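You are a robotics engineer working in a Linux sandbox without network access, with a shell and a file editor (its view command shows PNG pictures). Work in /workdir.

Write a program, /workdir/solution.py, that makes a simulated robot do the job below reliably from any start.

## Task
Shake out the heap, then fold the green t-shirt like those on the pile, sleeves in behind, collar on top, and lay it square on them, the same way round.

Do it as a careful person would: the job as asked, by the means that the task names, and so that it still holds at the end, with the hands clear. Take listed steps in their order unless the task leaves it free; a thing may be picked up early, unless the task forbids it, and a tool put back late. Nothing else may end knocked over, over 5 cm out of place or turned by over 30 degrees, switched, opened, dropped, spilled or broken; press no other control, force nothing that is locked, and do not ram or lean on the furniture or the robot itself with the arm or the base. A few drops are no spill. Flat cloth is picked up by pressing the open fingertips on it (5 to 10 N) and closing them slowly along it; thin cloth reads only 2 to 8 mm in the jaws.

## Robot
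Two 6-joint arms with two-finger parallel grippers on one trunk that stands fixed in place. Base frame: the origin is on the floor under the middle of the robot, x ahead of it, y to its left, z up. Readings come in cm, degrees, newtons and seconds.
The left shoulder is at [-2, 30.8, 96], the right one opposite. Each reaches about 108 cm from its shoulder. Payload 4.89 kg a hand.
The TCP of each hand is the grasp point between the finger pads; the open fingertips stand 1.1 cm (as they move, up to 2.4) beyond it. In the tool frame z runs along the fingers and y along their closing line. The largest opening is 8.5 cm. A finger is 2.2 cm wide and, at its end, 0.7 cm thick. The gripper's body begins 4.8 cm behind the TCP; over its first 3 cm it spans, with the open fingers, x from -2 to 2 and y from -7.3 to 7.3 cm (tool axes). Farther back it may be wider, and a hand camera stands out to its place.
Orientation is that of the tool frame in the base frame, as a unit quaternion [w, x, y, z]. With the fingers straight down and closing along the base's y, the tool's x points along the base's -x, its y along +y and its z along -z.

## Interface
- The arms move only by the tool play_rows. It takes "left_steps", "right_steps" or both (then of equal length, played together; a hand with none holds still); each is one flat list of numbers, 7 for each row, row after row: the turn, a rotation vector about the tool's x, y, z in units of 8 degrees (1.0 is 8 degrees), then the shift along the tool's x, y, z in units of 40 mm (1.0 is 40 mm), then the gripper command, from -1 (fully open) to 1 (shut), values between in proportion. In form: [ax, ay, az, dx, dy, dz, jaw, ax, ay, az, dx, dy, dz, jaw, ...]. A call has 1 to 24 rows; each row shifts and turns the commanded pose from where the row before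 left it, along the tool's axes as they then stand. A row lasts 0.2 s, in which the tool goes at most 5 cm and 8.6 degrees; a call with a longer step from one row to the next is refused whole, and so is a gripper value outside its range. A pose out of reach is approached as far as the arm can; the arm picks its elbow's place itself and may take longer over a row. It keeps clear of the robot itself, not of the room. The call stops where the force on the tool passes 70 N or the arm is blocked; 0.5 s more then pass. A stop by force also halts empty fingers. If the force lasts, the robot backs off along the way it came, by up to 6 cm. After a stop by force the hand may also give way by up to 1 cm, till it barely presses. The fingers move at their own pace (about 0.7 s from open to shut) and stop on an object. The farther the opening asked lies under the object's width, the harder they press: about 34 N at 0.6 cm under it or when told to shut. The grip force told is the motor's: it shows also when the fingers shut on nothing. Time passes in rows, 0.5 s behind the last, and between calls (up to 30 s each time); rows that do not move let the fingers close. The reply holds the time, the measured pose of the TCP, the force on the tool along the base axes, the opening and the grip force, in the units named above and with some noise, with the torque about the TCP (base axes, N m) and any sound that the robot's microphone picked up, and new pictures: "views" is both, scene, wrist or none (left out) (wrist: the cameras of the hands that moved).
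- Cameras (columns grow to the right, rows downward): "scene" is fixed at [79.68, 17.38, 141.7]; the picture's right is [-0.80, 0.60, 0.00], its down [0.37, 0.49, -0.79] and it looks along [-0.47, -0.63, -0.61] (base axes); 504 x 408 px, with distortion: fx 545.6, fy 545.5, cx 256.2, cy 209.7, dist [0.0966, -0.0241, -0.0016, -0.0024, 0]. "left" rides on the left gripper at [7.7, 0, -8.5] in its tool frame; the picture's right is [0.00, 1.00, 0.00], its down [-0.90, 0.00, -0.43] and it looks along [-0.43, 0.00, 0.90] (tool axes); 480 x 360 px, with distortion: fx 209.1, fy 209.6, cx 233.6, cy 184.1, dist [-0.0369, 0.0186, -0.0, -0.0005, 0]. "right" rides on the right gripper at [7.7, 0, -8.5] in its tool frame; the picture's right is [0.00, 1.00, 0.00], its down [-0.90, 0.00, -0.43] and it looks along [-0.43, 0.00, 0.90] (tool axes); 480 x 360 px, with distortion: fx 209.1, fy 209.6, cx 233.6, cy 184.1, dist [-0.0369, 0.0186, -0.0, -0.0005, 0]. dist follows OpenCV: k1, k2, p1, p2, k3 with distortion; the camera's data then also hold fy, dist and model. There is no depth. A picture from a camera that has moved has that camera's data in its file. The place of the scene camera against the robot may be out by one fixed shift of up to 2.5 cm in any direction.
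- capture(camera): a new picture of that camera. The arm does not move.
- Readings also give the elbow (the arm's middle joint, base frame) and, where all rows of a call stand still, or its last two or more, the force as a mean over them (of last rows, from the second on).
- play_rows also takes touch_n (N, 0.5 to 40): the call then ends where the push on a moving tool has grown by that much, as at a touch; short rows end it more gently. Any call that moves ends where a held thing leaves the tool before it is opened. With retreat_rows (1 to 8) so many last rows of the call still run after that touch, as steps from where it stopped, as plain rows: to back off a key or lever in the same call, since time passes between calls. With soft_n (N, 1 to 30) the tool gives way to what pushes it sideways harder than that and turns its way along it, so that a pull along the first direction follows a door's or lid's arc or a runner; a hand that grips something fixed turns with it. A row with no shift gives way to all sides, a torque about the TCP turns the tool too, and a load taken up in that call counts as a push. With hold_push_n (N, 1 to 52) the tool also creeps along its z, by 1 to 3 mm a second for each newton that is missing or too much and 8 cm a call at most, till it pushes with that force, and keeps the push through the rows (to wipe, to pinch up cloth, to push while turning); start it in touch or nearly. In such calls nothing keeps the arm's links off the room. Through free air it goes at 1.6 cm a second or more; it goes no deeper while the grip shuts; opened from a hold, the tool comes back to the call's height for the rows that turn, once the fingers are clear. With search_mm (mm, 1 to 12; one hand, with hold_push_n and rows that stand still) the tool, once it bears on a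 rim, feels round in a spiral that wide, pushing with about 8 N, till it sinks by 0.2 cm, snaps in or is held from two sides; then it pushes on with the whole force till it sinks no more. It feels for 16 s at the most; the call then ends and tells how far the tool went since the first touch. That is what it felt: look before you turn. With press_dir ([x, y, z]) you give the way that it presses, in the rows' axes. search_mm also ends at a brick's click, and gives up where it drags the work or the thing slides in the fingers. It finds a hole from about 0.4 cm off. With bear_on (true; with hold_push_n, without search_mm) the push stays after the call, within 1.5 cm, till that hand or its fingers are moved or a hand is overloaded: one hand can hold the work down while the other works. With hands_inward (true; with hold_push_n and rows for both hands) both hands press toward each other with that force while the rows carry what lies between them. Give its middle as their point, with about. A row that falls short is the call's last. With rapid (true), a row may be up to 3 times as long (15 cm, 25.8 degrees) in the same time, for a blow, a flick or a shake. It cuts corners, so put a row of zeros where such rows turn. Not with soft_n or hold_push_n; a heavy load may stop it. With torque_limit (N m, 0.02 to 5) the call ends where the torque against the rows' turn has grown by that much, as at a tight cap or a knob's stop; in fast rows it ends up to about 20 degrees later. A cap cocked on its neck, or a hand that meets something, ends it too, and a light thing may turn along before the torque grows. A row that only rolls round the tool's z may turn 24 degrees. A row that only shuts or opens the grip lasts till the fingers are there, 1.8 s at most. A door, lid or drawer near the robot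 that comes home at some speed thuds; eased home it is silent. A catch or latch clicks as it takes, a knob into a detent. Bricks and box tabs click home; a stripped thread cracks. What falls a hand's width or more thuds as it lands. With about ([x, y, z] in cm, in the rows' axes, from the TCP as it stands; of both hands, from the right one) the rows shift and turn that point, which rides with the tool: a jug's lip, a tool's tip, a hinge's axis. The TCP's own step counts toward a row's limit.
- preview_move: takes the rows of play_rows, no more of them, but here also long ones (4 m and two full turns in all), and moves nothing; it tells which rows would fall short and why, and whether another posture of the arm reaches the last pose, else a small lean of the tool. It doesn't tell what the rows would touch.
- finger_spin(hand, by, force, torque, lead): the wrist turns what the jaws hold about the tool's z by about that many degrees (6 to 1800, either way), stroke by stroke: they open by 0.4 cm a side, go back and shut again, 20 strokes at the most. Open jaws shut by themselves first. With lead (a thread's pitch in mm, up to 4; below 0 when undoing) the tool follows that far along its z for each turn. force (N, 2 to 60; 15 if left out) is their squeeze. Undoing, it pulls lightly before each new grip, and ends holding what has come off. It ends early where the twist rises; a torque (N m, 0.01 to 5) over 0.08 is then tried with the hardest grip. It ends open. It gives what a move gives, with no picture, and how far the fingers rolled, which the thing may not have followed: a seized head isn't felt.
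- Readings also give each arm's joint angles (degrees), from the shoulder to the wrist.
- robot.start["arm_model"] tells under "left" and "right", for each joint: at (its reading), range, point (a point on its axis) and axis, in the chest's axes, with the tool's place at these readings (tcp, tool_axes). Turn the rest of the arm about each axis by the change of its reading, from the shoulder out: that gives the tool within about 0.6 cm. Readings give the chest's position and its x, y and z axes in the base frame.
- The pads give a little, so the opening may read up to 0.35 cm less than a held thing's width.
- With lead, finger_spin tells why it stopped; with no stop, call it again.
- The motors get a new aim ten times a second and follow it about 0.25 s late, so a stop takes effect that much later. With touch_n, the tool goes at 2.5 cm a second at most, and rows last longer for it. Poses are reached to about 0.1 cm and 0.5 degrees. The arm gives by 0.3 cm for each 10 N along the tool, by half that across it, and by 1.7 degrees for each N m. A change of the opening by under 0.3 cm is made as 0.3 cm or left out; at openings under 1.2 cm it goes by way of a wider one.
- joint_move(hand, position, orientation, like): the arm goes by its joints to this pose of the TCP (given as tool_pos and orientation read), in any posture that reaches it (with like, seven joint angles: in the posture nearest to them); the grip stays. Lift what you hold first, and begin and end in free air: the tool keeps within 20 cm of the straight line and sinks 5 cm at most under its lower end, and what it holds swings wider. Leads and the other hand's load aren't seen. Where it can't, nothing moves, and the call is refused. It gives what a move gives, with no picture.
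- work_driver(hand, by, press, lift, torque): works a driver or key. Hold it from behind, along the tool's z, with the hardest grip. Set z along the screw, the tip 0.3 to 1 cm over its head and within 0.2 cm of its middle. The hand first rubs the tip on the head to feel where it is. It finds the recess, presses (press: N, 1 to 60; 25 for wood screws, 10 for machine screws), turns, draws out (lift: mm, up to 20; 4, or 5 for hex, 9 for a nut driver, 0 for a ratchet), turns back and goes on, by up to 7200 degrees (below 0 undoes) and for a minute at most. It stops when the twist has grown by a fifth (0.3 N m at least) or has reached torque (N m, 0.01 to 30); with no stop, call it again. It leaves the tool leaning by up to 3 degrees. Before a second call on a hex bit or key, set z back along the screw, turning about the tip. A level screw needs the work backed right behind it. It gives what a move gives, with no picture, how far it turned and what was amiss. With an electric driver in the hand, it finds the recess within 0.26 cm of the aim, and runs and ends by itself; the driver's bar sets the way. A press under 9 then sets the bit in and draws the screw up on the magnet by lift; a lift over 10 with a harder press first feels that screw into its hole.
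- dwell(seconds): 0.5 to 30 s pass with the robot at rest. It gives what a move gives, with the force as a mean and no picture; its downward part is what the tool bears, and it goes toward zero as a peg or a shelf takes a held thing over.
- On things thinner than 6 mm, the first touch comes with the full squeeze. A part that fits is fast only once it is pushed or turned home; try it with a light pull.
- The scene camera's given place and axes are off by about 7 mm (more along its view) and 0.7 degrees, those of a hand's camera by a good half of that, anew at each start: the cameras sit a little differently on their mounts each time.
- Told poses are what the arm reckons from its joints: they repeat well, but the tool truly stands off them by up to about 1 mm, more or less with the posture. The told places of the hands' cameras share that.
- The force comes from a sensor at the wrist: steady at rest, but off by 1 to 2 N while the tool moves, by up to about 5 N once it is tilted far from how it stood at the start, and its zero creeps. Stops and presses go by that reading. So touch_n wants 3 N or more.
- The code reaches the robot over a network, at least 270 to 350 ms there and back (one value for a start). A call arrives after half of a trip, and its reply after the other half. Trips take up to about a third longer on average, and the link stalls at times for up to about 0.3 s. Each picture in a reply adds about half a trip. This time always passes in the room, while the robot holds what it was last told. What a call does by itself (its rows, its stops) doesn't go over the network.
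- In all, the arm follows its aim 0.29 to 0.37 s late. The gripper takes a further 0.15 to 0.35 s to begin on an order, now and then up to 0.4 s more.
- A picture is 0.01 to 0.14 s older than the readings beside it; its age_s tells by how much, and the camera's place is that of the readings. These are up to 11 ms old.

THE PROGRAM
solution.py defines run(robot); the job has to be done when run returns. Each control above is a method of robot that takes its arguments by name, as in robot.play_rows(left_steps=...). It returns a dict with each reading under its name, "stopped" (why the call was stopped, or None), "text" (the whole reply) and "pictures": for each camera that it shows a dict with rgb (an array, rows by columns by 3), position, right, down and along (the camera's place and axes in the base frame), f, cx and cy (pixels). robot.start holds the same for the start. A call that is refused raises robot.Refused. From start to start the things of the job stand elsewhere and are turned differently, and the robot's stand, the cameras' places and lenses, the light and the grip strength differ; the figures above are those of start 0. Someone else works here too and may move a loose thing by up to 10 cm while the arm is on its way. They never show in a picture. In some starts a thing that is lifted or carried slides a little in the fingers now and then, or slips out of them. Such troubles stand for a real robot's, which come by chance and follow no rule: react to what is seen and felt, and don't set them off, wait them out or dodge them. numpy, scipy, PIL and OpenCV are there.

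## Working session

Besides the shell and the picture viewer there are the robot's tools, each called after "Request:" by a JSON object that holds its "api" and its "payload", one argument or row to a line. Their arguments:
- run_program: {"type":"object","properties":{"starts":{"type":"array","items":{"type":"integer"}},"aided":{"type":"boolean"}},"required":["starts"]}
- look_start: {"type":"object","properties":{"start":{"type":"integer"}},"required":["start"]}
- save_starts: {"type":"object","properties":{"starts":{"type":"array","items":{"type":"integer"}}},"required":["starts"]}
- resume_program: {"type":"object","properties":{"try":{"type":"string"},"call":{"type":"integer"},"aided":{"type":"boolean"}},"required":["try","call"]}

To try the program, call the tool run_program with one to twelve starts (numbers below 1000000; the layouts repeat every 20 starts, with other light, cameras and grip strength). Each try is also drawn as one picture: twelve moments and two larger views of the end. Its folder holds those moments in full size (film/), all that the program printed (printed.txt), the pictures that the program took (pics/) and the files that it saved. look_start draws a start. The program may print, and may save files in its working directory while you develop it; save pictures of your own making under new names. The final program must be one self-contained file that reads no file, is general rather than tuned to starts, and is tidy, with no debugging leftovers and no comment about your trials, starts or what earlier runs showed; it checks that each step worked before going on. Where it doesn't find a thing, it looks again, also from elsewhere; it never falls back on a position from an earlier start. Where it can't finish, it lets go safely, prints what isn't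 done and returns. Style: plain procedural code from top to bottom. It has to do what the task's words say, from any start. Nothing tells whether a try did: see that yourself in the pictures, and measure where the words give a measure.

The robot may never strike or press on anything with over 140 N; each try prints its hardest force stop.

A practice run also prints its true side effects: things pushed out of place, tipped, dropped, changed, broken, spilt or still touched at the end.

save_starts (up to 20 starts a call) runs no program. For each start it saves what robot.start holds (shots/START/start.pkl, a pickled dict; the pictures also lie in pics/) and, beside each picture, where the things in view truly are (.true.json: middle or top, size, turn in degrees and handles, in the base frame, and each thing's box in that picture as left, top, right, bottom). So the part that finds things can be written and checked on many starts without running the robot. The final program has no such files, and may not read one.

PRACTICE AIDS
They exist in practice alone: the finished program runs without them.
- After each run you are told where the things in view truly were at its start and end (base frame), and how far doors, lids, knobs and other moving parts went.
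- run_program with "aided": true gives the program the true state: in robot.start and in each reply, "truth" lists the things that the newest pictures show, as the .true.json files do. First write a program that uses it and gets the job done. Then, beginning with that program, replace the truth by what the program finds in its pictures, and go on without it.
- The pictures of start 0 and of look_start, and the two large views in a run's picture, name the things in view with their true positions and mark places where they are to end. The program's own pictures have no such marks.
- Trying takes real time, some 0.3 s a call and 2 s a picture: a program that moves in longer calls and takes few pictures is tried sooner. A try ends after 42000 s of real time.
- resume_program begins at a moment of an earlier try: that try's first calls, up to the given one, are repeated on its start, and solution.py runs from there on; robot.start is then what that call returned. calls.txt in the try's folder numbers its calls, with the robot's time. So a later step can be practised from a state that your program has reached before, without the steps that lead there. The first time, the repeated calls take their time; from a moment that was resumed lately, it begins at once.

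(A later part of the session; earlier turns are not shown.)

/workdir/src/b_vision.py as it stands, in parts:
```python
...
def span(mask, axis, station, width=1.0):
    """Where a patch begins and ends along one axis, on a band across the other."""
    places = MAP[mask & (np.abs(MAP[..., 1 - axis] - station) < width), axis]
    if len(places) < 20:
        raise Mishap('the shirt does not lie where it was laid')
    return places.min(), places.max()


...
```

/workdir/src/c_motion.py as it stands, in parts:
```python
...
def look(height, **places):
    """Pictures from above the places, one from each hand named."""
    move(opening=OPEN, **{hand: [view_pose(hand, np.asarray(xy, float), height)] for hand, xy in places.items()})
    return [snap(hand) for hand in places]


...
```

```bash
cd /workdir && cat src/e_fold.py && cat src/dbg.py && cat dev/e10.py && cat dev/m10.py && cat dev/mock.sh dev/build.sh
```

```text
# ---------------------------------------------------------------- the shirt

def hem_line():
    """Where the hem is to lie while the shirt is spread across the table, collar to the left."""
    return max(room['right_edge'] + 2, -31)


def work_pose():
    """Where the pile is to stand for the last fold: collar to the right, where both hands reach all of it."""
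    y = hem_line() + 55
    x = ARM_BASE['right'][0] + np.sqrt(max(101 ** 2 - (y - 11 - ARM_BASE['right'][1]) ** 2, 0)) - 19
    return np.array([max(room['near_edge'] + 17, np.clip(x, 42, 52)), y, -90])


def make_room():
    """Turn the pile and slide it to the left until the spread shirt fits beside it."""
    if not slide_pile(work_pose() + (0, 35, 0), (3, 2.5, 8)):
        raise Mishap('there is no room to spread the shirt')


def find_corner():
    """Where to take the shirt up: at a sleeve's tip if one lies spread, else at an outermost corner."""
    move(left=[park('left')])
    for xy in (room['shirt'], (58, hem_line() + 15), (58, hem_line() + 45)):
        hand = 'right' if xy[1] < 15 else 'left'
        mask, seen = shirt_patch(look(64, **{hand: xy}))
        move(**{hand: [park(hand)]})
        if mask is not None:
            break
    else:
        raise Mishap('the shirt is not in sight')
    room['shirt'] = middle = MAP[mask].mean(axis=0)
    if mask.sum() * CELL ** 2 > 1300:
        neck, angle, side, share = fit_shoulders(mask, seen)
        if share > 0.85:
            return neck + frame(angle) @ (SLEEVE_TIP[1], side * SLEEVE_TIP[0])
    corner = outermost(mask, middle, 0.4 * toward(45))
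    mask, _ = shirt_patch(look(40, left=corner))
    if mask is None:
        raise Mishap('the shirt is not in sight')
    return outermost(mask & (np.linalg.norm(MAP - corner, axis=-1) < 15), middle, 0.4 * toward(45))


def shake_out():
    """Lift the shirt by a corner, shake it, take its lowest corner as well and shake it spread out."""
    corner = find_corner()
    T = tshow('corner'); log('CORNER', corner, corner - np.array(T['own_corners'][2][:2]) if T else None)    #DBG
    pinch({'left': (corner, 0)})
    top = np.array([62, max(hem_line() + 26, 5)])
    left_yaw, right_yaw = bearing('left', top), bearing('right', top)

    def viewpoint(turn):
        return place('right', top - (0, 5) - 26 * toward(right_yaw + turn), 37, right_yaw + turn, 60)

    move(left=[place('left', corner, 21, 0), place('left', (60, hem_line() + 26), 56, 0),
               place('left', top, 97, left_yaw, 80)], right=[pose('right'), pose('right'), viewpoint(-25)])
    show('high')    #DBG
    check_hold(['left'])
    shake(['left'], 14, 2)
    now['reading'] = now['robot'].dwell(seconds=1)
    pictures = [snap('right')]
    for turn in (30, 0):
        move(right=[viewpoint(turn)])
        pictures.append(snap('right'))
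    tip = lowest_tip(pictures, pose('left')[0])
    T = tshow('hang'); log('TIP', tip, tip - np.array(T['own_corners'][0]) if T and tip is not None else None)    #DBG
    if T and (tip is None or np.linalg.norm(tip - np.array(T['own_corners'][0])) > 3.5): tip = min(map(np.array, T['own_corners']), key=lambda c: c[2]); log('  TRUTH USED')    #DBG
    if tip is None:
        raise Mishap('the hanging shirt shows no lowest corner')
    grasp = tool(right_yaw, 62)
    move(step=3, right=[eased('right', tip + 1.8 * UP + depth * grasp[:, 2], grasp) for depth in (-14, 0.5)])
    set_jaws({'right': SHUT})
    tighten(['right'])
    show('air grasp')    #DBG
    check_hold(HANDS)

    half = np.linalg.norm(pose('left')[0] - pose('right')[0]) / 2
    start, end = (pose('left')[0] + pose('right')[0]) / 2, point((52, hem_line() + 22), room['table'] + 58)
    ways = {hand: [] for hand in HANDS}
    for share in (1 / 3, 2 / 3, 1):
        arm = np.array([0, *toward(90 * (1 - share))]) * (half - (1 if share == 1 else 3))
        for hand, yaw, lean in (('left', left_yaw * (1 - share), 80 - 40 * share),
                                ('right', right_yaw * (1 - share) + 90 * share, 70 - 30 * share)):
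            position = start + (end - start) * share + SIDE[hand] * arm
            ways[hand].append(eased(hand, position, tool(yaw, lean, bearing(hand, position))))
    move(**ways)
    show('spread')    #DBG
    shake(HANDS, 10, 1)


def lay_diagonal():
    """Lay the spread shirt down away from the robot. Gives its neck and the way its collar points,
    or None if it does not lie face up with a shoulder free."""
    x = max(room['near_edge'] + 4, 37)
    track = [(0, 49), (16.5, 32), (33, 17), (44.7, 10)]
    move(step=3.5, **{hand: [place(hand, (x + out, pose(hand)[0][1]), height, yaw) for out, height in track]
                      for hand, yaw in (('left', 0), ('right', 90))})
    check_hold(HANDS)
    release(['left'], 3)
    room['shirt'] = np.array([x + 20, hem_line() + 30])
    pictures = look(58, left=(x + 17, hem_line() + 34))
    mask, seen = shirt_patch(pictures)
    if mask is None:
        return None
    neck, angle, side, share = fit_shoulders(mask, seen)
    area = print_on(pictures, room['table'] + 0.7, mask)[0]
    T = tshow('diag'); log('DIAG', neck, angle, side, share, area, neck - np.array(T['neck'][:2]) if T else None)    #DBG
    if share < 0.75 or side < 0 or abs(wrap(angle - 137)) > 30 or area < 20:
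        return None
    return neck, angle


def ends_of(middle, angle, half):
    """The places and yaws of both hands on a line that runs at an angle from the right hand to the left."""
    return {hand: (middle + SIDE[hand] * half * toward(angle), angle + 90 + 90 * SIDE[hand]) for hand in HANDS}


def held_line():
    left, right = pose('left')[0][:2], pose('right')[0][:2]
    return (left + right) / 2, angle_of(left - right), np.linalg.norm(left - right) / 2


def carry(stations, half, step):
    """Carry the line between the hands through stations of (middle, angle, height)."""
    ways = {hand: [] for hand in HANDS}
    for middle, angle, height in stations:
        for hand, (xy, yaw) in ends_of(np.asarray(middle, float), angle, half).items():
            ways[hand].append(place(hand, xy, height, yaw))
    move(step=step, turn=7, **ways)
    check_hold(HANDS)


def pinch_line(left, right, opening):
    pinch(ends_of((left + right) / 2, wrap(angle_of(left - right), 90), np.linalg.norm(left - right) / 2), opening)


def lay_flat(neck, angle):
    """Take the end of the free shoulder as well as the hem, and lay the shirt open toward the robot."""
    shoulder, yaw = neck + frame(angle) @ (-7.2, 21.5), wrap(angle - 180)
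    pinch({'left': (shoulder, yaw)})
    half = VAR['flat'] / 2
    x, y = max(room['near_edge'] + 3, 37), hem_line() + 1 + half
    hem = pose('right')[0][:2]
    move(left=[place('left', shoulder, 22, yaw), place('left', (shoulder + (70, y + half)) / 2, 48, (yaw - 90) / 2),
               place('left', (70, y + half - 2), 64, -90)],
         right=[place('right', hem, 28, 90), place('right', (hem + (70, y - half)) / 2, 50, 90),
                place('right', (70, y - half), 64, 90)])
    now['reading'] = now['robot'].dwell(seconds=0.5); show('side hold slack')    #DBG
    carry([((70, y), 90, 64)], half, 1)
    now['reading'] = now['robot'].dwell(seconds=0.5); show('side hold')    #DBG
    shake(HANDS, 4, 2)
    out = 60
    while not all(in_reach(hand, xy, 60, yaw) for hand, (xy, yaw) in ends_of(np.array([x + out, y]), 90, half).items()):
        out -= 1
        if out < 45:
            raise Mishap('the arms cannot spread the shirt here')
    track = [(out, 63), (out, 59), (out - 10, 52), (out / 2, out / 2 + 1), (8, 8.5), (0, 3.2)]
    carry([((x + dx, y), 90, height) for dx, height in track], half, 3.5)
    release(HANDS, 3)
    log('out', out)    #DBG
    return x, y + half - 25.6


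def fold_across(x, y):
    """Pinch both sides of the open shirt half way up and lift them, so that the lower half hangs behind.
    Turn it collar to the right and lay it down folded."""
    pictures = look(62, left=(x + 38, y + 8))
    mask, seen = shirt_patch(pictures)
    if mask is None:
        raise Mishap('the shirt is not in sight')
    neck, angle, side, share = fit_shoulders(mask, seen)
    near, far = span(mask, 0, y)
    far_y = (neck + frame(angle) @ (-32.8, -23))[1]
    tshow('flat'); log('FLAT', x, y, 'fit', neck, angle, side, share, 'edges', near, far, far - near, 'far_y', far_y, 'ends', span(mask, 1, x + 6), span(mask, 1, x + 23), span(mask, 1, x + 38))    #DBG
    if share < 0.6 or side > 0 or abs(far_y - y) > 4:
        far_y = y
    if not 38 < far - near < 52:
        raise Mishap('the shirt does not lie open')
    far = span(mask, 0, far_y)[1]
    move(left=[place('left', (far - 5, y), 30, -90)])
    pinch_line(np.array([far - 2.2, far_y]), np.array([near + 1.8, y]), 4.5)
    start, first, half = held_line()
    fold, last = half_folded_place()
    top = fold + 36 * toward(last + 90)
    carry([(start, first, 9), (start + (2, 4), first, 24), (start + (4, 4), first, 41)], half, 3)
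    now['reading'] = now['robot'].dwell(seconds=0.5); show('cross hang slack')    #DBG
    half = max(half, VAR['cross'] / 2)
    carry([(start + (4, 4), first, 41)], half, 1)
    now['reading'] = now['robot'].dwell(seconds=0.5); show('cross hang')    #DBG
    swing_round(top, last, 41, half)
    now['reading'] = now['robot'].dwell(seconds=1)
    snap('scene'); tshow('cross hang')    #DBG
    carry([(fold + ahead * toward(last + 90), last, height) for ahead, height in
           ((36, 36), (27, 27), (18, 18), (9, 9), (3, 4.5), (0, 3.2))], half, 2.5)
    release(HANDS)


def half_folded_place():
    """Where the middle of the cross fold is to lie, and the angle of the hands' line as they lay it."""
    return np.array([max(room['near_edge'] + 19, 54), hem_line() + 33]), 175


def swing_round(end, last, height, half):
    """Turn the hanging shirt to a new angle on its way to a place, passing where the arms have room."""
    start, first, _ = held_line()
    stations = []
    for share in np.arange(1, 7) / 6:
        stations.append((start + (end - start) * share, first + (last - first) * share, height))
    carry(stations, half, 3.5)


def fold_from_shoulders(neck, angle):
    release(['right'], 3)
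    v = VAR['shoulder']
    u = np.interp(v, OUTLINE[:5, 0], OUTLINE[:5, 1]) - 2.2
    move(right=[place('right', (55, hem_line() + 5), 25, 60)], left=[place('left', neck + frame(angle) @ (u, -v), 30, -90)])
    pinch_line(neck + frame(angle) @ (u, -v), neck + frame(angle) @ (u, v), 4.5)
    start, first, half = held_line()
    fold, last = half_folded_place()
    up = toward(last + 90)
    length = 32.8 + u
    hem = 65.5 + u
    carry([(start, first, 12), (start - 12 * toward(angle), first, 38), (start - 20 * toward(angle), first, 69)], half, 3.5)
    half += 0.3
    shake(HANDS, 5, 2)
    swing_round(fold + (hem - length) * up, last, 68, half)
    now['reading'] = now['robot'].dwell(seconds=1)
    snap('scene'); tshow('shoulder hang')    #DBG
    carry([(fold + ahead * up, last, height) for ahead, height in
           ((hem - length - 2, hem + 1), (hem - length - 9, hem - 4), (-5, length + 3), (3, length + 2), (length - 7, 8), (length, 3.2))], half, 2.5)
    release(HANDS)


def find_fold_line():
    """On the half-folded shirt, the shoulder and the place on the cross fold where the near side is to fold."""
    fold, last = half_folded_place()
    angle = last + 90
    move(right=[park('right')])
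    pictures = look(56, left=fold + 18 * toward(angle))
    mask, _ = shirt_patch(pictures, 1)
    if mask is None:
        raise Mishap('the shirt is not in sight')
    neck, share = fit_neck(mask, fold + 32.8 * toward(angle), angle)
    local = (MAP[mask] - fold) @ frame(angle)
    band = local[np.abs(local[:, 0] - 4.5) < 1.5, 1]
    centre = fold + frame(angle) @ (4.5, (band.min() + band.max()) / 2)
    area, logo = print_on(pictures, room['table'] + 1.2, mask)
    T = tshow('half'); log('HALF neck', neck, share, neck - np.array(T['neck'][:2]) if T else None, 'width', np.ptp(band), 'angle', angle_of(neck - centre), 'by print', angle_of(neck - logo), np.linalg.norm(neck - logo), area)    #DBG
    angle = angle_of(neck - centre)
    local = (MAP[mask] - neck) @ frame(angle)
    side = room['size'][1] / 2 + 0.4
    end = local[np.abs(local[:, 1] + side) < 1.2, 0].min()
    room['clear'] = MAP[mask][:, 1].max() + 0.5
    log('   length', end, 'clear', room['clear'])    #DBG
    return neck + frame(angle) @ (-4.2, -side), neck + frame(angle) @ (end + 2.2, -side)


def bring_pile():
    """Slide the pile up to the half-folded shirt."""
    goal = work_pose()
    goal[1] = room['clear'] + room['size'][0] / 2 + 3.5
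    if not slide_pile(goal, (3, 2, 8)):
        raise Mishap('the pile could not be brought within reach')


def fold_sides(shoulder, fold):
    """Lift the half-folded shirt by one side's fold line, so that this side hangs behind, and lay it
    on the pile in a Z, so that the other side ends up behind too."""
    move(left=[place('left', fold, 30, -90)])
    pinch_line(fold, shoulder, 5.5)
    start, first, half = held_line()
    pile = room['pile']
    up, across = toward(pile['angle']), toward(pile['angle'] + 90)
    edge = pile['middle'] + up * (room['size'][0] / 2 - 5.8 - half) - across * (room['size'][1] / 2 - 1)
    last, base = pile['angle'] + 180, room['pile_top'] - room['table']
    away = toward(first - 90)
    carry([(start + 5 * away, first, 13), (start + 14 * away, first, 36), (start + 20 * away, first, base + 56)], half, 3.5)
    half += 0.4
    carry([(edge + 6 * across, last, base + 56)], half, 3.5)
    now['reading'] = now['robot'].dwell(seconds=1)
    show('over'); snap('scene'); tshow('over')    #DBG
    turn_at, shift = VAR['z']
    track = [(5 + shift, 53), (13 + shift, 48), (32 + shift, turn_at), (24 + shift, turn_at - 1), (7, 9), (0, 4.3)]
    carry([(edge + out * across, last, base + height) for out, height in track], half, 2.5)
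    show('laid')    #DBG
    release(HANDS)


def inspect():
    pile = room['pile']
    room['clear'] = room['right_edge']
    move(right=[park('right')])
    pictures = look(56, left=pile['middle'])
    green = green_maps(pictures, room['pile_top'] + 1.5)[0] > 0.5
    mask = patches(green & within(pile, 15))[0]
    top = box_of(mask, pile['angle'])
    area, middle = print_on(pictures, room['pile_top'] + 2.5, mask)
    tshow('stacked'); log('STACK', top, 'rel', (top['middle'] - pile['middle']) @ frame(pile['angle']), 'print', (middle - pile['middle']) @ frame(pile['angle']), area)    #DBG
    look(28, left=pile['middle'] + (0, 30))    #DBG
    move(left=[place('left', pile['middle'] + (0, 30), 35, 0)])    #DBG


# debugging
np.set_printoptions(precision=2, suppress=True)
def log(*a):
    with open('log.txt','a') as f: print(*[round(float(x),2) if isinstance(x,(float,np.floating)) else ({k:(round(float(v),2) if isinstance(v,(float,np.floating)) else v) for k,v in x.items()} if isinstance(x,dict) else x) for x in a],file=f)
def show(tag=''):
    r=now['reading']
    log(tag,'t',r['t'],*[f"| {h[0]} {r[h+'_tool_pos']} F{r[h+'_wrist_force']} gap {r[h+'_finger_gap']} g {r[h+'_grasp_force']}" for h in HANDS])
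_snap=snap
def snap(hand):
    r=now['robot'].capture(camera=hand); now['truth']=r.get('truth') or []
    return r['pictures'][hand]
def truth():
    for t in now.get('truth',[]):
        if 'neck' in t: return t
def tshow(tag=''):
    t=truth()
    if t: log('   T',tag,'own',t['own_corners'],'neck',t['neck'],'open',t['lies_open'],'top',t['top_z'],'corners',t.get('corners'))
    return t
def pile_truth():
    P=[t for t in now.get('truth',[]) if t['name'].startswith('folded')]
    if P:
        t=max(P,key=lambda t:t['centre'][2]); return t['centre'],t['yaw']+90
VAR={}
def run(robot):
    now.update(robot=robot,reading=robot.start,left=OPEN,right=OPEN)
    try:
        survey()
        key={3:(49.7,80),1:(63.9,58.4),0:(50.5,28.8),6:(58.7,66.9),9:(47.1,56),12:(59.1,38.8),11:(45.7,70.2),14:(46.9,49.2),13:(67.8,44.6),8:(55.5,65.9),19:(44.2,64.1),16:(65.3,61.5)}
        i=int(np.argmin([np.linalg.norm(room['home'][:2]-v) for v in key.values()]))
        VAR.update(way='ii' if i%3!=2 else 'i',flat=(57.5,59)[i%3%2],cross=(42,43.5)[i//3%2],shoulder=(17,20)[i//3%2],z=[(30,0),(30,1.5),(31,-1),(29,0)][i//3])
        log('VAR',list(key)[i],VAR)
        move(right=[park('right')])
        make_room()
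        shake_out()
        found=lay_diagonal()
        if found is None: raise Mishap('diag')
        if VAR['way']=='ii': fold_across(*lay_flat(*found))
        else: fold_from_shoulders(*found)
        line=find_fold_line()
        bring_pile()
        fold_sides(*line)
        inspect()
        log('home',slide_pile(room['home'],(2.2,2.2,7)))
        move(left=[park('left')])
    except Mishap as e:
        show('MISHAP '+str(e)); snap('scene'); tshow()
import sys,pickle,numpy as np,json,os,importlib.util,traceback,cv2,time
from scipy.spatial.transform import Rotation as Rot
sys.path.insert(0,'/workdir/dev')
from kin import stretch,BASE
L={}; exec(open('/workdir/dev/lib.py').read()+open('/workdir/dev/lib2.py').read()+open('/workdir/dev/lib3.py').read(),L)
LAYS={0:(50.5,28.8,12,-50,23,56.3,-37.7),1:(63.9,58.4,15,-20,33.5,77.7,-8.1),2:(62.9,55.9,-13,-20.5,37.5,74.8,-9.2),3:(49.7,80,13,1,23.5,56.8,19.2),4:(56.2,52.7,-4,-25,33,71,-4),5:(49.9,24.9,-7,-50.5,23,55.5,-36.8),6:(58.7,66.9,-10,-15,28,61,3),7:(51.3,64.1,-1,-15.5,23,61.6,6.7),8:(55.5,65.9,-6,-9.5,33,71.4,9.3),9:(47.1,56,11,-25.5,18,51.3,-4.8),10:(54.4,64.9,-18,-10,25,63,11),11:(45.7,70.2,-8,-5,18.5,60.8,13.3),12:(59.1,38.8,17,-35,27.5,62.9,-19.6),13:(67.8,44.6,14,-35.5,38.5,78.5,-20.5),14:(46.9,49.2,-1,-25,18,59.5,-4.2),15:(57.9,67.2,20,-15.5,28.5,63.3,7.2),16:(65.3,61.5,-19,-15.5,38.5,71,-1),17:(60.3,98.1,-10,20,35,76.6,36.8),18:(50.4,46.6,10,-29.5,23,64.5,-12.3),19:(44.2,64.1,5,-14.5,18.5,58.2,-.6)}
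def fr(a): a=np.radians(a); return np.array([[np.cos(a),-np.sin(a)],[np.sin(a),np.cos(a)]])
HALF=[(0,0),(4,.5),(7.6,2.2),(9,.8),(21,-4.5),(37,-15.3),(29.7,-28),(24.7,-26),(24,-65.5)]
def sym(h): h=np.array(h,float)[:,::-1]; return np.vstack([h,h[::-1]*(1,-1)])
SHIRT=sym(HALF); FOLD=lambda L,W=28:sym([(0,0),(7.6,2.2),(9,.8),(W/2,-1.5),(W/2,2.2-L)])
PRINT=[np.array([(-15,-7),(-15,7),(-21,7),(-19,-7)],float),np.array([(-23,-9),(-23,9),(-25,9),(-25,-9)],float)]
class Refused(Exception): pass
class Mock:
    Refused=Refused
    def __init__(s,k,m):
        s.start=pickle.load(open(f'/workdir/shots/{k}/start.pkl','rb')); s.r=dict(s.start); s.t=0; s.n=0; s.k=k; s.m=m; s.P={}; s.J={h:-1 for h in BASE}
        for h in BASE:
            w,x,y,z=s.r[h+'_orientation']; s.P[h]=[np.array(s.r[h+'_tool_pos']),Rot.from_quat([x,y,z,w]).as_matrix()]
        s.j6={h:0 for h in BASE}; v=LAYS[k]; s.pile=[np.array(v[:2]),v[2]]; s.yr,s.xn=v[3:5]; s.onpile=False
        s.shirt=(np.array([(12*np.cos(a)*(1+.2*(i==1)),12*np.sin(a)*(1+.2*(i==1))) for i,a in enumerate(np.arange(8)*np.pi/4)]),np.array(v[5:7]),0,False)
        p=s.start['pictures']['left']; u,v=np.meshgrid(np.arange(480),np.arange(360)); s.ray=np.dstack([(u-p['cx'])/p['f'],(v-p['cy'])/p['fy'],1+0*u])
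    def stack(s): return [f.name for f in traceback.extract_stack()]
    def reply(s,stopped=None):
        r=dict(s.r); s.n+=1; s.t+=.9; r['t']=round(s.t,1); r['stopped']=stopped
        for h in BASE:
            r[h+'_tool_pos']=np.round(s.P[h][0],2).tolist(); x,y,z,w=Rot.from_matrix(s.P[h][1]).as_quat(); r[h+'_orientation']=[w,x,y,z]
            r[h+'_finger_gap']=max(.3,(1-s.J[h])*4.25); r[h+'_grasp_force']=30 if s.J[h]==1 else 0
        return r
    def play_rows(s,left_steps=None,right_steps=None,rapid=False,**kw):
        warn={}; st={h:np.reshape(v,(-1,7)) for h,v in (('left',left_steps),('right',right_steps)) if v is not None}
        n={len(v) for v in st.values()}; assert len(n)==1; n=n.pop(); assert 1<=n<=24; names=s.stack(); stop=None; was=dict(s.J)
        for i in range(n):
            for h,rows in st.items():
                row=rows[i]; m=3 if rapid else 1
                assert np.linalg.norm(row[3:6])*4<=5*m and np.linalg.norm(row[:3])*8<=8.6*m and abs(row[6])<=1,row
                p,R=s.P[h]; p=p+R@row[3:6]*4; R=R@Rot.from_rotvec(row[:3]*8,degrees=True).as_matrix(); s.P[h]=[p,R]; s.J[h]=row[6]
                if 'touch_n' in kw:
                    lo=75.1+(1-row[6])*2.1*abs(R[2,1])
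                    if p[2]<lo: p[2]=lo; stop='touch'
                d,sn=stretch(h,p,R); W=p-24.2*R[:,2]-BASE[h]; r=np.hypot(*W[:2])
                if d>81.3: warn[h+' far']=max(warn.get(h+' far',(0,)),(round(d,1),np.round(p).tolist()))
                if d<18 or r<17: warn[h+' near']=(round(d,1),round(r),np.round(p))
                if sn<.35: warn[h+' sing']=(round(sn,2),np.round(p))
                th=np.arctan2(W[1],W[0])-(-1 if h=='left' else 1)*np.arcsin(min(1,13.3/r)); nn=np.array([-np.sin(th),np.cos(th),0]); u=np.cross(R[:,2],nn)
                j=np.degrees(np.arctan2(-u@R[:,1],-u@R[:,0]))
                if abs(j)>170 or abs(j-s.j6[h])>180: warn[h+' j6']=(round(j),np.round(p))
                s.j6[h]=j
            G=L['gaps'](L['links']('left',*s.P['left'])[0],L['links']('right',*s.P['right'])[0]); c=G.min()
            if c<4:
                a,b=np.unravel_index(G.argmin(),G.shape); warn['clear']=min(warn.get('clear',(99,)),(round(c,1),L['NAMES'][a],L['NAMES'][b]))
            if stop: break
        s.t+=.2*n
        if warn: print('  start',s.k,[(f.name,f.lineno) for f in traceback.extract_stack() if 'solution' in f.filename and f.name not in ('play','move','run','carry','pinch_line')][-2:],str(warn).replace("np.float64","").replace("array",""))
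        if 'release' in names and any(was[h]==1 and s.J[h]<1 for h in st):
            l,r=s.P['left'][0][:2],s.P['right'][0][:2]
            if 'fold_from_shoulders' in names and s.P['left'][0][2]>100: pass
            elif 'lay_diagonal' in names: s.shirt=(np.vstack([SHIRT[:8],[(-65.5,24)],SHIRT[12:]]),l+(-31.5,-14),137,True)
            elif 'lay_flat' in names: s.shirt=(np.vstack([SHIRT[:5],[(-26,23),(-65.5,23)],SHIRT[9:]]),l+(22,7.2),90,True)
            elif 'fold_across' in names or 'fold_from_shoulders' in names:
                a=np.degrees(np.arctan2(*(l-r)[::-1]))+90; s.shirt=(sym(HALF[:8]+[(24,-33)]),(l+r)/2+fr(a)@(32.8 if 'fold_across' in names else 5,0),a,True)
            elif 'fold_sides' in names:
                a=np.degrees(np.arctan2(*(l-r)[::-1]))-180; s.shirt=(FOLD(35.5),r+fr(a)@(4.2,13),a,True); s.onpile=True
        return s.reply(stop)
    def dwell(s,seconds): s.t+=seconds; return s.reply()
    def capture(s,camera):
        s.t+=.6
        if camera=='scene': return {'pictures':s.start['pictures']}
        p,R=s.P[camera]; pic=dict(s.start['pictures']['left']); pic['dist']=[0]*5
        A=np.array([[0,1,0],[-.9026,0,-.4305],[-.4305,0,.9026]])@R.T; o=p+R@(7.7,0,-8.5); pic.update(position=o,right=A[0],down=A[1],along=A[2])
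        d=s.ray@A; im=np.full((360,480,3),(80,72,68),np.uint8)
        def poly(P,z,col):
            c=(np.c_[P,np.full(len(P),z)]-o)@A.T
            if (c[:,2]>1).all(): cv2.fillPoly(im,[np.round((c[:,:2]/c[:,2:]*(pic['f'],pic['fy'])+(pic['cx'],pic['cy']))*16).astype(np.int32)],col,cv2.LINE_AA,4)
        q=o+d*((74-o[2])/np.minimum(d[...,2:],-1e-3)); im[(q[...,0]>s.xn)&(q[...,0]<s.xn+80)&(q[...,1]>s.yr)&(q[...,1]<s.yr+160)]=(170,174,172)
        c,a=s.pile; poly(np.array([(1,1),(1,-1),(-1,-1),(-1,1)])*(19,15.5)@fr(a).T+c,74.9,(160,110,60))
        for P,c,a,pr,z in ((FOLD(35,27.7),c+fr(a)@(15.3,0),a,True,78),(*s.shirt,80.5 if s.onpile else 75)):
            poly(P@fr(a).T+c,z,(75,150,122))
            for Q in PRINT*pr: poly(Q@fr(a).T+c,z+.2,(230,230,225))
        pic['rgb']=im; return {'pictures':{camera:pic}}
def load():
    sp=importlib.util.spec_from_file_location('sol','/workdir/solution.py'); m=importlib.util.module_from_spec(sp); sp.loader.exec_module(m); return m
def go(k):
    m=load(); r=Mock(k,m); ns=m.next_stop; rng=np.random.default_rng(k)
    def next_stop(here,goal):
        stop=ns(here,goal)
        if stop is None: return None
        d=stop-here+rng.normal(size=3)*(.6,.6,1.5); c=r.pile[0]+d[:2]
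        if r.onpile: r.shirt=(r.shirt[0],c+fr(d[2])@(r.shirt[1]-r.pile[0]),r.shirt[2]+d[2],True)
        r.pile=[c,r.pile[1]+d[2]]; return stop
    m.next_stop=next_stop; m.lowest_tip=lambda pics,hold:hold+(-.5,-9,-76.5)
    m.run(r); print(k,'t',round(r.t),r.n,[l.strip()[:90] for l in open('log.txt') if 'MISHAP' in l or l.startswith('home')],sum('PUSH' in l for l in open('log.txt')))
if __name__=='__main__':
    D='/tmp/m'+sys.argv[1]; os.makedirs(D,exist_ok=True); os.chdir(D)
    for k in map(int,sys.argv[1:]): open('log.txt','w'); go(k)
#!/bin/sh
cd /workdir; M=$1; shift
echo "$@" | tr ' ' '\n' | OMP_NUM_THREADS=1 OPENBLAS_NUM_THREADS=1 xargs -P 2 -I{} sh -c "python3 dev/$M.py {} > /tmp/mock_{}.txt 2>&1"
for k in "$@"; do cut -c1-230 /tmp/mock_$k.txt; done
#!/bin/sh
cd /workdir && cat src/a_head.py src/b_vision.py src/c_motion.py src/d_pile.py src/e_fold.py src/dbg.py $1 > solution.py
```

```bash
cd /workdir && python3 - <<'EOF'
import re
p='src/e_fold.py'; s=open(p).read()
s=s.replace("pictures = look(62, left=(x + 38, y + 8))","pictures = look(66, left=(x + 24, y + 4))")
s=s.replace("'ends', span(mask, 1, x + 6), span(mask, 1, x + 23), span(mask, 1, x + 38))","'ends', [sspan(mask, 1, x + d) for d in (6, 23, 38)])")
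open(p,'w').write(s)
p='src/dbg.py'; s=open(p).read()
s+='''def sspan(*a):
    try: return tuple(np.round(span(*a),1).tolist())
    except Mishap: return None
'''
open(p,'w').write(s)
EOF
dev/build.sh dev/e10.py; dev/mock.sh m10 0 1 3 6 8 9 11 12 13 14 16 19; cat /tmp/m1/log.txt | cut -c1-200 | tail -30
```

```text
  start 0 [('fold_from_shoulders', 813), ('swing_round', 796)] {'clear': ((3.7), 'camera', 'elbow')}
  start 0 [('fold_from_shoulders', 816)] {'clear': ((0.9), 'camera', 'elbow')}
  start 0 [('find_fold_line', 825)] {'clear': ((3.7), 'camera', 'shoulder')}
0 t 296 85 ['home True'] 6
  start 1 [('fold_across', 768), ('pinch', 402)] {'clear': ((3.4), 'upper', 'hand')}
  start 1 [('fold_across', 772)] {'clear': ((-3.6), 'elbow', 'hand')}
  start 1 [('fold_across', 775)] {'clear': ((-3.5), 'elbow', 'camera')}
  start 1 [('fold_across', 777), ('swing_round', 796)] {'clear': ((0.1), 'elbow', 'camera')}
  start 1 [('fold_across', 777), ('swing_round', 796)] {'clear': ((-1.5), 'hand', 'elbow')}
  start 1 [('fold_across', 780)] {'clear': ((-1.4), 'hand', 'elbow')}
1 t 324 99 ['home True'] 6
  start 3 [('fold_across', 768), ('pinch', 402)] {'left j6': (177, ([81., 36., 89.])), 'clear': ((0.1), 'upper', 'w2')}
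  start 3 [('fold_across', 768), ('pinch', 405)] {'clear': ((3.4), 'upper', 'w2')}
  start 3 [('fold_across', 772)] {'clear': ((-7.7), 'elbow', 'w2')}
  start 3 [('fold_across', 775)] {'clear': ((-5.7), 'elbow', 'hand')}
  start 3 [('fold_across', 777), ('swing_round', 796)] {'clear': ((-5.0), 'elbow', 'hand'), 'left j6': (-175, ([ 82.,  43., 115.]))}
  start 3 [('fold_sides', 866)] {'clear': ((3.4), 'elbow', 'hand')}
  start 3 [('fold_sides', 871)] {'clear': ((2.3), 'elbow', 'w2')}
  start 3 [('fold_sides', 871)] {'clear': ((-1.0), 'upper', 'w2')}
  start 3 [('release', 416), ('set_jaws', 384)] {'clear': ((-1.0), 'upper', 'w2')}
  start 3 [('fold_sides', 873), ('release', 417)] {'clear': ((-1.0), 'upper', 'w2')}
  start 3 [('inspect', 879)] {'clear': ((1.0), 'upper', 'w2')}
3 t 346 103 ['home True'] 7
  start 6 [('fold_across', 768), ('pinch', 402)] {'clear': ((2.7), 'upper', 'hand')}
  start 6 [('fold_across', 772)] {'clear': ((-5.3), 'elbow', 'camera')}
  start 6 [('fold_across', 775)] {'clear': ((-5.3), 'elbow', 'camera')}
  start 6 [('fold_across', 777), ('swing_round', 796)] {'clear': ((-1.4), 'elbow', 'camera')}
  start 6 [('fold_across', 777), ('swing_round', 796)] {'clear': ((0.9), 'hand', 'elbow')}
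  start 6 [('fold_across', 780)] {'clear': ((1.0), 'hand', 'elbow')}
6 t 334 100 ['home True'] 6
  start 8 [('fold_across', 768), ('pinch', 402)] {'clear': ((2.3), 'upper', 'hand')}
  start 8 [('fold_across', 772)] {'clear': ((-5.9), 'elbow', 'camera'), 'left j6': (175, ([83., 28., 93.]))}
  start 8 [('fold_across', 775)] {'clear': ((-5.9), 'elbow', 'camera')}
  start 8 [('fold_across', 777), ('swing_round', 796)] {'left j6': (-172, ([ 83.,  32., 115.])), 'clear': ((-3.8), 'elbow', 'camera')}
8 t 318 96 ['home True'] 5
  start 9 [('fold_across', 768), ('pinch', 402)] {'clear': ((2.9), 'elbow', 'hand')}
  start 9 [('fold_across', 772)] {'clear': ((-1.3), 'elbow', 'hand')}
  start 9 [('fold_across', 775)] {'clear': ((-0.0), 'elbow', 'camera')}
  start 9 [('fold_across', 777), ('swing_round', 796)] {'clear': ((3.0), 'elbow', 'knuckles')}
  start 9 [('fold_across', 777), ('swing_round', 796)] {'clear': ((-4.2), 'hand', 'elbow')}
  start 9 [('fold_across', 780)] {'clear': ((-4.1), 'hand', 'elbow')}
9 t 323 99 ['home True'] 6
  start 11 [('fold_across', 768), ('pinch', 402)] {'left j6': (172, ([81., 30., 87.])), 'clear': ((2.0), 'upper', 'hand')}
  start 11 [('fold_across', 772)] {'clear': ((-6.4), 'elbow', 'w2')}
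  start 11 [('fold_across', 775)] {'clear': ((-5.6), 'elbow', 'camera')}
  start 11 [('fold_across', 777), ('swing_round', 796)] {'left j6': (-170, ([ 82.,  37., 115.])), 'clear': ((-4.8), 'elbow', 'camera')}
  start 11 [('fold_sides', 871)] {'clear': ((0.9), 'upper', 'w2')}
  start 11 [('release', 416), ('set_jaws', 384)] {'clear': ((0.9), 'upper', 'w2')}
  start 11 [('fold_sides', 873), ('release', 417)] {'clear': ((0.8), 'shoulder', 'knuckles')}
  start 11 [('inspect', 879)] {'clear': ((1.7), 'shoulder', 'knuckles')}
11 t 311 95 ['home True'] 5
  start 12 [('fold_from_shoulders', 813), ('swing_round', 796)] {'clear': ((3.2), 'camera', 'elbow')}
  start 12 [('fold_from_shoulders', 816)] {'clear': ((-0.7), 'knuckles', 'elbow')}
  start 12 [('fold_from_shoulders', 818), ('release', 417)] {'clear': ((4.0), 'hand', 'upper')}
12 t 295 86 ['home True'] 6
  start 13 [('fold_from_shoulders', 816)] {'clear': ((1.6), 'camera', 'elbow')}
13 t 290 85 ['home True'] 6
  start 14 [('fold_across', 768), ('pinch', 402)] {'clear': ((2.8), 'elbow', 'hand')}
  start 14 [('fold_across', 772)] {'clear': ((-1.5), 'elbow', 'hand')}
  start 14 [('fold_across', 775)] {'clear': ((-0.3), 'elbow', 'camera')}
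  start 14 [('fold_across', 777), ('swing_round', 796)] {'clear': ((2.9), 'elbow', 'knuckles')}
  start 14 [('fold_across', 777), ('swing_round', 796)] {'clear': ((-4.1), 'hand', 'elbow')}
  start 14 [('fold_across', 780)] {'clear': ((-3.9), 'hand', 'elbow')}
14 t 325 99 ['home True'] 6
16 t 312 91 ['home True'] 7
  start 19 [('fold_across', 768), ('pinch', 402)] {'clear': ((2.6), 'upper', 'hand')}
  start 19 [('fold_across', 772)] {'clear': ((-5.5), 'elbow', 'camera')}
  start 19 [('fold_across', 775)] {'clear': ((-5.5), 'elbow', 'camera')}
  start 19 [('fold_across', 777), ('swing_round', 796)] {'clear': ((-3.6), 'elbow', 'camera')}
  start 19 [('fold_across', 777), ('swing_round', 796)] {'clear': ((1.2), 'hand', 'elbow')}
  start 19 [('fold_across', 780)] {'clear': ((1.4), 'hand', 'elbow')}
19 t 323 99 ['home True'] 6
pinched t 96.4 | l [86.62, 0.8, 77.3] F[0.0, 0.0, 0.0] gap 0.3 g 30 | r [48.0, -35.0, 116.0] F[0.0, 0.0, 0.0] gap 8.5 g 0
high t 104.0 | l [62.0, 8.05, 171.0] F[0.0, 0.0, 0.0] gap 0.3 g 30 | r [37.11, -4.45, 111.0] F[0.0, 0.0, 0.0] gap 8.5 g 0
TIP [61.5  -0.95 94.5 ] None
air grasp t 118.4 | l [62.0, 8.05, 171.0] F[0.0, 0.0, 0.0] gap 0.3 g 30 | r [61.83, -0.66, 96.06] F[0.0, 0.0, 0.0] gap 0.3 g 30
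spread t 122.1 | l [52.0, 40.78, 132.0] F[0.0, 0.0, 0.0] gap 0.3 g 30 | r [52.0, -32.66, 132.0] F[0.0, 0.0, 0.0] gap 0.3 g 30
DIAG [50.47 26.82] 137.36 1 1.0 115.78 None
pinched t 142.2 | l [41.16, 6.17, 77.3] F[0.0, 0.0, 0.0] gap 0.3 g 30 | r [82.27, -32.66, 84.0] F[0.0, 0.0, 0.0] gap 0.3 g 30
side hold slack t 148.7 | l [70.0, 40.06, 138.0] F[0.0, 0.0, 0.0] gap 0.3 g 30 | r [70.0, -16.95, 138.0] F[0.0, 0.0, 0.0] gap 0.3 g 30
side hold t 151.4 | l [70.0, 42.06, 138.0] F[0.0, 0.0, 0.0] gap 0.3 g 30 | r [70.0, -16.94, 138.0] F[0.0, 0.0, 0.0] gap 0.3 g 30
out 60
FLAT 37 16.46 fit [59.62 49.66] 89.45 -1 1.0 edges 35.75 84.0 48.25 far_y 16.64 ends [(-16.5, 47.5), (-16.5, 49.8), (-16.5, 47.8)]
pinched t 179.9 | l [81.86, 16.65, 77.3] F[0.0, 0.0, 0.0] gap 0.3 g 30 | r [37.49, 16.46, 77.3] F[0.0, 0.0, 0.0] gap 0.3 g 30
cross hang slack t 185.0 | l [85.86, 20.65, 115.0] F[0.0, 0.0, 0.0] gap 0.3 g 30 | r [41.49, 20.46, 115.0] F[0.0, 0.0, 0.0] gap 0.3 g 30
cross hang t 187.5 | l [85.86, 20.65, 115.0] F[0.0, 0.0, 0.0] gap 0.3 g 30 | r [41.49, 20.46, 115.0] F[0.0, 0.0, 0.0] gap 0.3 g 30
HALF neck [ 51.14 -17.87] 1.0 None width 57.99 angle -97.74 by print -95.93 20.05 114.65
   length -32.82 clear 18.0
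PUSH from [ 51.96  72.57 -89.55] to [ 52.    38.96 -90.  ] via [ 52.    38.96 -90.  ]
pushed t 232.3 | l [52.14, 58.72, 75.7] F[0.0, 0.0, 0.0] gap 8.5 g 0 | r [48.0, -35.0, 116.0] F[0.0, 0.0, 0.0] gap 2.5 g 0
  pile {'middle': array([52.14, 39.  ]), 'angle': -89.65, 'size': array([34.86, 28.47]), 'fullness': 0.98} None
pinched t 248.6 | l [40.67, 14.52, 77.3] F[0.0, 0.0, 0.0] gap 0.3 g 30 | r [37.09, -11.78, 77.3] F[0.0, 0.0, 0.0] gap 0.3 g 30
over t 258.9 | l [44.71, 54.23, 134.2] F[0.0, 0.0, 0.0] gap 0.3 g 30 | r [44.88, 26.9, 134.2] F[0.0, 0.0, 0.0] gap 0.3 g 30
laid t 268.5 | l [38.71, 54.2, 82.5] F[0.0, 0.0, 0.0] gap 0.3 g 30 | r [38.87, 26.85, 82.5] F[0.0, 0.0, 0.0] gap 0.3 g 30
STACK {'middle': array([51.75, 38.62]), 'angle': -90.0, 'size': array([35.5 , 28.75]), 'fullness': 0.98} rel [ 0.37 -0.39] print [-3.55 -0.04] 112.65
PUSH from [ 52.14  39.   -89.65] to [63.56 58.31 15.04] via [ 60.  11. -60.]
pushed t 295.9 | l [43.58, 24.33, 75.7] F[0.0, 0.0, 0.0] gap 8.5 g 0 | r [48.0, -35.0, 116.0] F[0.0, 0.0, 0.0] gap 2.5 g 0
  pile {'middle': array([59.16, 10.39]), 'angle': -60.77, 'size': array([37.26, 30.44]), 'fullness': 0.98} None
PUSH from [ 59.16  10.39 -60.77] to [63.56 58.31 15.04] via [63.56 58.31 15.04]
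pushed t 314.8 | l [80.5, 45.63, 75.7] F[0.0, 0.0, 0.0] gap 8.5 g 0 | r [48.0, -35.0, 116.0] F[0.0, 0.0, 0.0] gap 2.5 g 0
  pile {'middle': array([64.36, 58.  ]), 'angle': 14.62, 'size': array([37.23, 30.47]), 'fullness': 0.98} None
home True
```

View /workdir/start0/pics/000_scene.png

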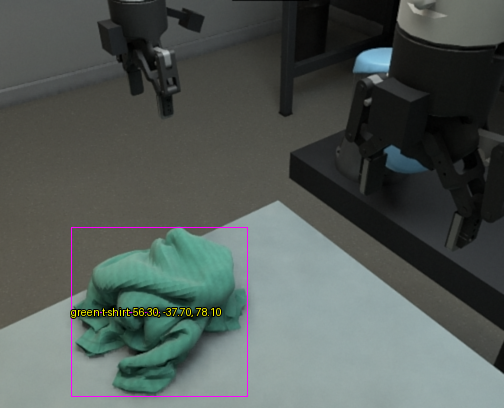

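```bash
cd /workdir && ls runs | sed 's/_start.*//' | uniq -c && wc -l dev/e*.py && cat dev/e7.py | cut -c1-220 | head -120
```

```text
      1 002
      1 003
      3 004
     12 005
     10 006
     11 007
     12 008
      7 009
      8 010
     12 011
     12 012
     12 013
   15 dev/e1.py
   24 dev/e10.py
   19 dev/e2.py
    5 dev/e3.py
   35 dev/e4.py
  110 dev/e5.py
  111 dev/e6.py
   11 dev/e7.py
   25 dev/e8a.py
   27 dev/e9.py
  382 total
PILE={0:(50.5,28.8,12),1:(63.9,58.4,15),3:(49.7,80,13),6:(58.7,66.9,-10),9:(47.1,56,11),11:(45.7,70.2,-8),12:(59.1,38.8,17),14:(46.9,49.2,-1),15:(57.9,67.2,20),16:(65.3,61.5,-19),18:(50.4,46.6,10),19:(44.2,64.1,5)}
def run(robot):
    begin(robot); k,yr,xn=layout()
    move(right=way('right',(50,-40),115,0))
    home,ha=see_pile(np.array(PILE[k][:2])); c,a=home,ha
    slant={0:25,1:25,3:25,6:35,9:35,11:25,12:25,14:35,15:35,16:25,18:45,19:45}[k]
    for tgt,ta in ((np.array([(home[0]+55)/2,max(yr+1.5,-31)+88]),ha/2),(np.array([55 if xn<35 else 59,yr+53]),-8),(home,ha)):
        for i in range(2):
            if np.linalg.norm(tgt-c)<2 and abs(ta-a)<5: break
            push(c,a,tgt,ta,slant,lean=3 if tgt[1]<c[1] else 10); c1,a1=see_pile(tgt)
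            log('RES slant',slant,'from',c,a,'want',np.round(tgt-c,1),ta-a,'err',np.round(c1-tgt,1),a1-ta,[(t['centre'][:2],t['yaw']) for t in S['r']['truth'] if 'board' in t['name']],c1,a1-90); c,a=c1,a1
```

```bash
cd /workdir && cat dev/kin.py && cat dev/lib3.py | cut -c1-220 | head -70; cat dev/st2.py dev/zoom.py dev/mont.py
```

```text
import numpy as np
BASE={'left':np.array([6.,42,96]),'right':np.array([6.,-42,96])}
def stretch(h,p,R):
    """distance shoulder -> first wrist joint, and sine of the second wrist angle"""
    a=R[:,2]; W=np.asarray(p,float)-24.2*a-BASE[h]; s=-1 if h=='left' else 1
    r=np.hypot(W[0],W[1]); th=np.arctan2(W[1],W[0])-s*np.arcsin(min(1,13.3/r))
    e=np.array([np.cos(th),np.sin(th),0]); n=np.array([-e[1],e[0],0])
    u=np.cross(a,n); sn=np.linalg.norm(u); u/=sn
    Q=W-10*u
    return np.hypot(Q@e,Q[2]),sn

NAMES=['base','shoulder','upper','elbow','fore','w1','w2','hand','fingers','knuckles','camera']
RAD=np.array([6,6,5,5.5,3.8,4,4,4.2,1.5,2,2.5])
def links(h,p,R):
    s=-1 if h=='left' else 1; a=R[:,2]; B=BASE[h]; W=p-24.2*a-B; r=max(np.hypot(W[0],W[1]),13.4)
    th=np.arctan2(W[1],W[0])-s*np.arcsin(13.3/r); e=np.array([np.cos(th),np.sin(th),0]); n=np.array([-e[1],e[0],0]); up=np.array([0,0,1.])
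    u=np.cross(a,n); u/=np.linalg.norm(u); Q=W-10*u-s*13.3*n; d=np.linalg.norm(Q)
    el=np.arctan2(Q[2],Q@e)+np.arccos(np.clip((42.5**2+d*d-39.2**2)/(85*d),-1,1)); E=42.5*(e*np.cos(el)+up*np.sin(el)); n=n*s; T=p-B
    seg=[(-10*up,2*up),(3.8*n,15.8*n),(13.8*n,E+13.8*n),(E+2.7*n,E+14.7*n),(E+.7*n,Q+.7*n),(Q-1.3*n,Q+12.7*n),(W-11*u,W+u),(W-2*a,W+17*a),(T-5*a,T+a),
         (T-7*a-4.5*R[:,1],T-7*a+4.5*R[:,1]),(T-8.5*a+7.7*R[:,0],T-12*a+3*R[:,0])]
    return B+np.array(seg),d
def gaps(A,B,n=9):
    t=np.linspace(0,1,n)[None,:,None]
    P=A[:,:1]+(A[:,1:]-A[:,:1])*t
    d=B[:,1]-B[:,0]; k=np.clip(((P[:,:,None]-B[:,0])*d).sum(-1)/(d*d).sum(-1),0,1)
    return np.linalg.norm(P[:,:,None]-B[:,0]-k[...,None]*d,axis=-1).min(1)-RAD[:,None]-RAD[None]

def clearance(a,b): return gaps(links('left',*a)[0],links('right',*b)[0]).min()
def vec(deg): return np.array([np.cos(np.radians(deg)),np.sin(np.radians(deg))])
def lean_of(R): return np.degrees(np.arccos(-R[2,2]))
def lay_check(pc,pa,sep=24.6,PZ=78.8):
    e=vec(pa); n=vec(pa+90); out=[]
    for t,z in ((21,40),(0,21),(-17,4)):
        P={h:way(h,pc+e*t+n*s*sep/2,PZ+z,pa+90) for h,s in (('left',1),('right',-1))}
        out.append((sum(strain(h,p,R[None])[0] for h,(p,R) in P.items()),clearance(P['left'],P['right']),lean_of(P['left'][1]),lean_of(P['right'][1])))
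    return np.array(out)
def rot(deg): a=np.radians(deg); return np.array([[np.cos(a),-np.sin(a)],[np.sin(a),np.cos(a)]])
def push_plan(c0,a0,c1,a1,slant=25):
    turn=a1-a0; d=rot(-(a0+turn/2))@(c1-c0)
    side=min((90,-90,180),key=lambda s:abs(wrap(ang(d)-s))-(20 if s!=180 else 0)); m=vec(side); half=15.5 if side!=180 else 19
    off=np.clip(wrap(ang(d)-side),-slant,slant); u=vec(side+off); L=max(d@u if abs(off)<slant else d@m/(u@m),1)
    turn=np.clip(turn,-2*L,2*L); t=vec(side+90)
    shift=np.clip(-half*np.tan(np.radians(off))-240*np.radians(turn)/L/(u@m),-(34.5-half-6),34.5-half-6)
    tip=-m*(half+.7)+t*shift; path=[]; c=np.array(c0,float); N=int(L//3)+1
    path.append((c+rot(a0)@(tip-m*3),a0+side)); path.append((c+rot(a0)@tip,a0+side))
    for i in range(N):
        c=c+rot(a0+turn*(i+.5)/N)@u*L/N; a=a0+turn*(i+1)/N; path.append((c+rot(a)@tip,a+side))
    return path
def push(c0,a0,c1,a1,slant=25,lean=10,z=TZ+1.7):
    path=push_plan(c0,a0,c1,a1,slant); y0=wrap(path[0][1],60,180)-path[0][1]
    def P(xy,a,z): return P3(xy,z),tilt(ori(a+y0),vec(a),lean)
    move(left=[way('left',path[0][0],100,path[0][1]+y0),P(*path[0],z+9),P(*path[0],z)],jaw=-1)
    move(left=[P(*q,z) for q in path[1:]],step=1.6); show('pushed')
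    xy,a=path[-1]; move(left=[P(xy-vec(a)*3,a,z+1),P(xy-vec(a)*4,a,z+12),way('left',xy-vec(a)*3,102,a+y0)])
def see_pile(c):
    move(left=way('left',c,112,0,(-1,0),15),jaw=-1,views='wrist'); return pile_truth()
import sys,glob,os; sys.path.insert(0,'/workdir/dev')
from ov import *
# one row per run: every downward look after the first n, rectified
skip=int(sys.argv[1]); ncol=int(sys.argv[2]); rows=[]
for d in sys.argv[3:]:
    row=[]; ids=sorted({os.path.basename(f)[:3] for f in glob.glob(d+'/pics/*.png')})
    for i in ids:
        if int(i)<skip: continue
        fs=[f for f in glob.glob(f'{d}/pics/{i}_*.png') if 'scene' not in f]
        fs=[f for f in fs if loadpic(f)['along'][2]<-.95 and loadpic(f)['position'][2]>108]
        if not fs: continue
        yc=np.mean([loadpic(x)['position'][1] for x in fs]); xc=np.mean([loadpic(x)['position'][0] for x in fs])+4
        o=merged(fs,x0=xc-39,x1=xc+39,y0=yc-47,y1=yc+47,s=3.5)[...,::-1].copy()[:270,:326]
        cv2.putText(o,d.split('start')[1]+' '+i,(3,14),0,.5,(0,0,255),1); row.append(o)
    row=row[:ncol]
    while len(row)<ncol: row.append(np.zeros((270,326,3),np.uint8))
    rows.append(np.hstack(row))
cv2.imwrite('view/a.jpg',np.vstack(rows))
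import sys,glob,os; sys.path.insert(0,'/workdir/dev')
from geo import *
exec(open('/workdir/src/a_head.py').read()+open('/workdir/src/b_vision.py').read())
# usage: zoom.py cols half z files... : rectified view around the green patch nearest the picture's middle, 5 cm ticks
cols,half=int(sys.argv[1]),float(sys.argv[2]); ims=[]
for a in sys.argv[3:]:
    f,z=(a.split(':')+['75.5'])[:2]; z=float(z); p=loadpic(f)
    o=np.array(p['position']); c=(o+np.array(p['along'])*(z-o[2])/p['along'][2])[:2]
    P=patches(green_maps([p],z)[0]>.5)
    if P: c=min((MAP[m].mean(0) for m in P),key=lambda q:np.linalg.norm(q-c))
    s=230/half; im=ortho(p,z,x0=c[0]-half,x1=c[0]+half,y0=c[1]-half,y1=c[1]+half,s=s)[...,::-1].copy()[:456,:456]
    for i in np.arange(-40,41,5):
        for j in np.arange(-40,41,5): cv2.circle(im,(int((half+i)*s),int((half+j)*s)),1,(0,0,255),-1)
    cv2.putText(im,f.split('/')[1][:3]+' s'+f.split('start')[1].split('/')[0]+' '+os.path.basename(f)[:3],(3,14),0,.5,(0,255,255),1); ims.append(im)
while len(ims)%cols: ims.append(ims[0]*0)
cv2.imwrite('/workdir/view/a.jpg',np.vstack([np.hstack(ims[i:i+cols]) for i in range(0,len(ims),cols)]),[1,90])
import sys,cv2,numpy as np,glob,os
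# usage: mont.py out cols scale files...
out,cols,sc=sys.argv[1],int(sys.argv[2]),float(sys.argv[3]); fs=sys.argv[4:]
ims=[]
for f in fs:
    im=cv2.imread(f); im=cv2.resize(im,None,fx=sc,fy=sc,interpolation=cv2.INTER_AREA if sc<1 else cv2.INTER_CUBIC)
    lab=f.split('/')[1][:3]+f.split('/')[1].split('start')[-1].join([':',' ']) if f.startswith('runs') else ''
    cv2.putText(im,lab+os.path.basename(f)[:-4],(3,13),0,.45,(0,255,255),1); ims.append(im)
H=max(i.shape[0] for i in ims);W=max(i.shape[1] for i in ims)
rows=-(-len(ims)//cols); M=np.zeros((rows*H,cols*W,3),np.uint8)
for k,i in enumerate(ims): M[k//cols*H:k//cols*H+i.shape[0],k%cols*W:k%cols*W+i.shape[1]]=i
cv2.imwrite(out,M)
```

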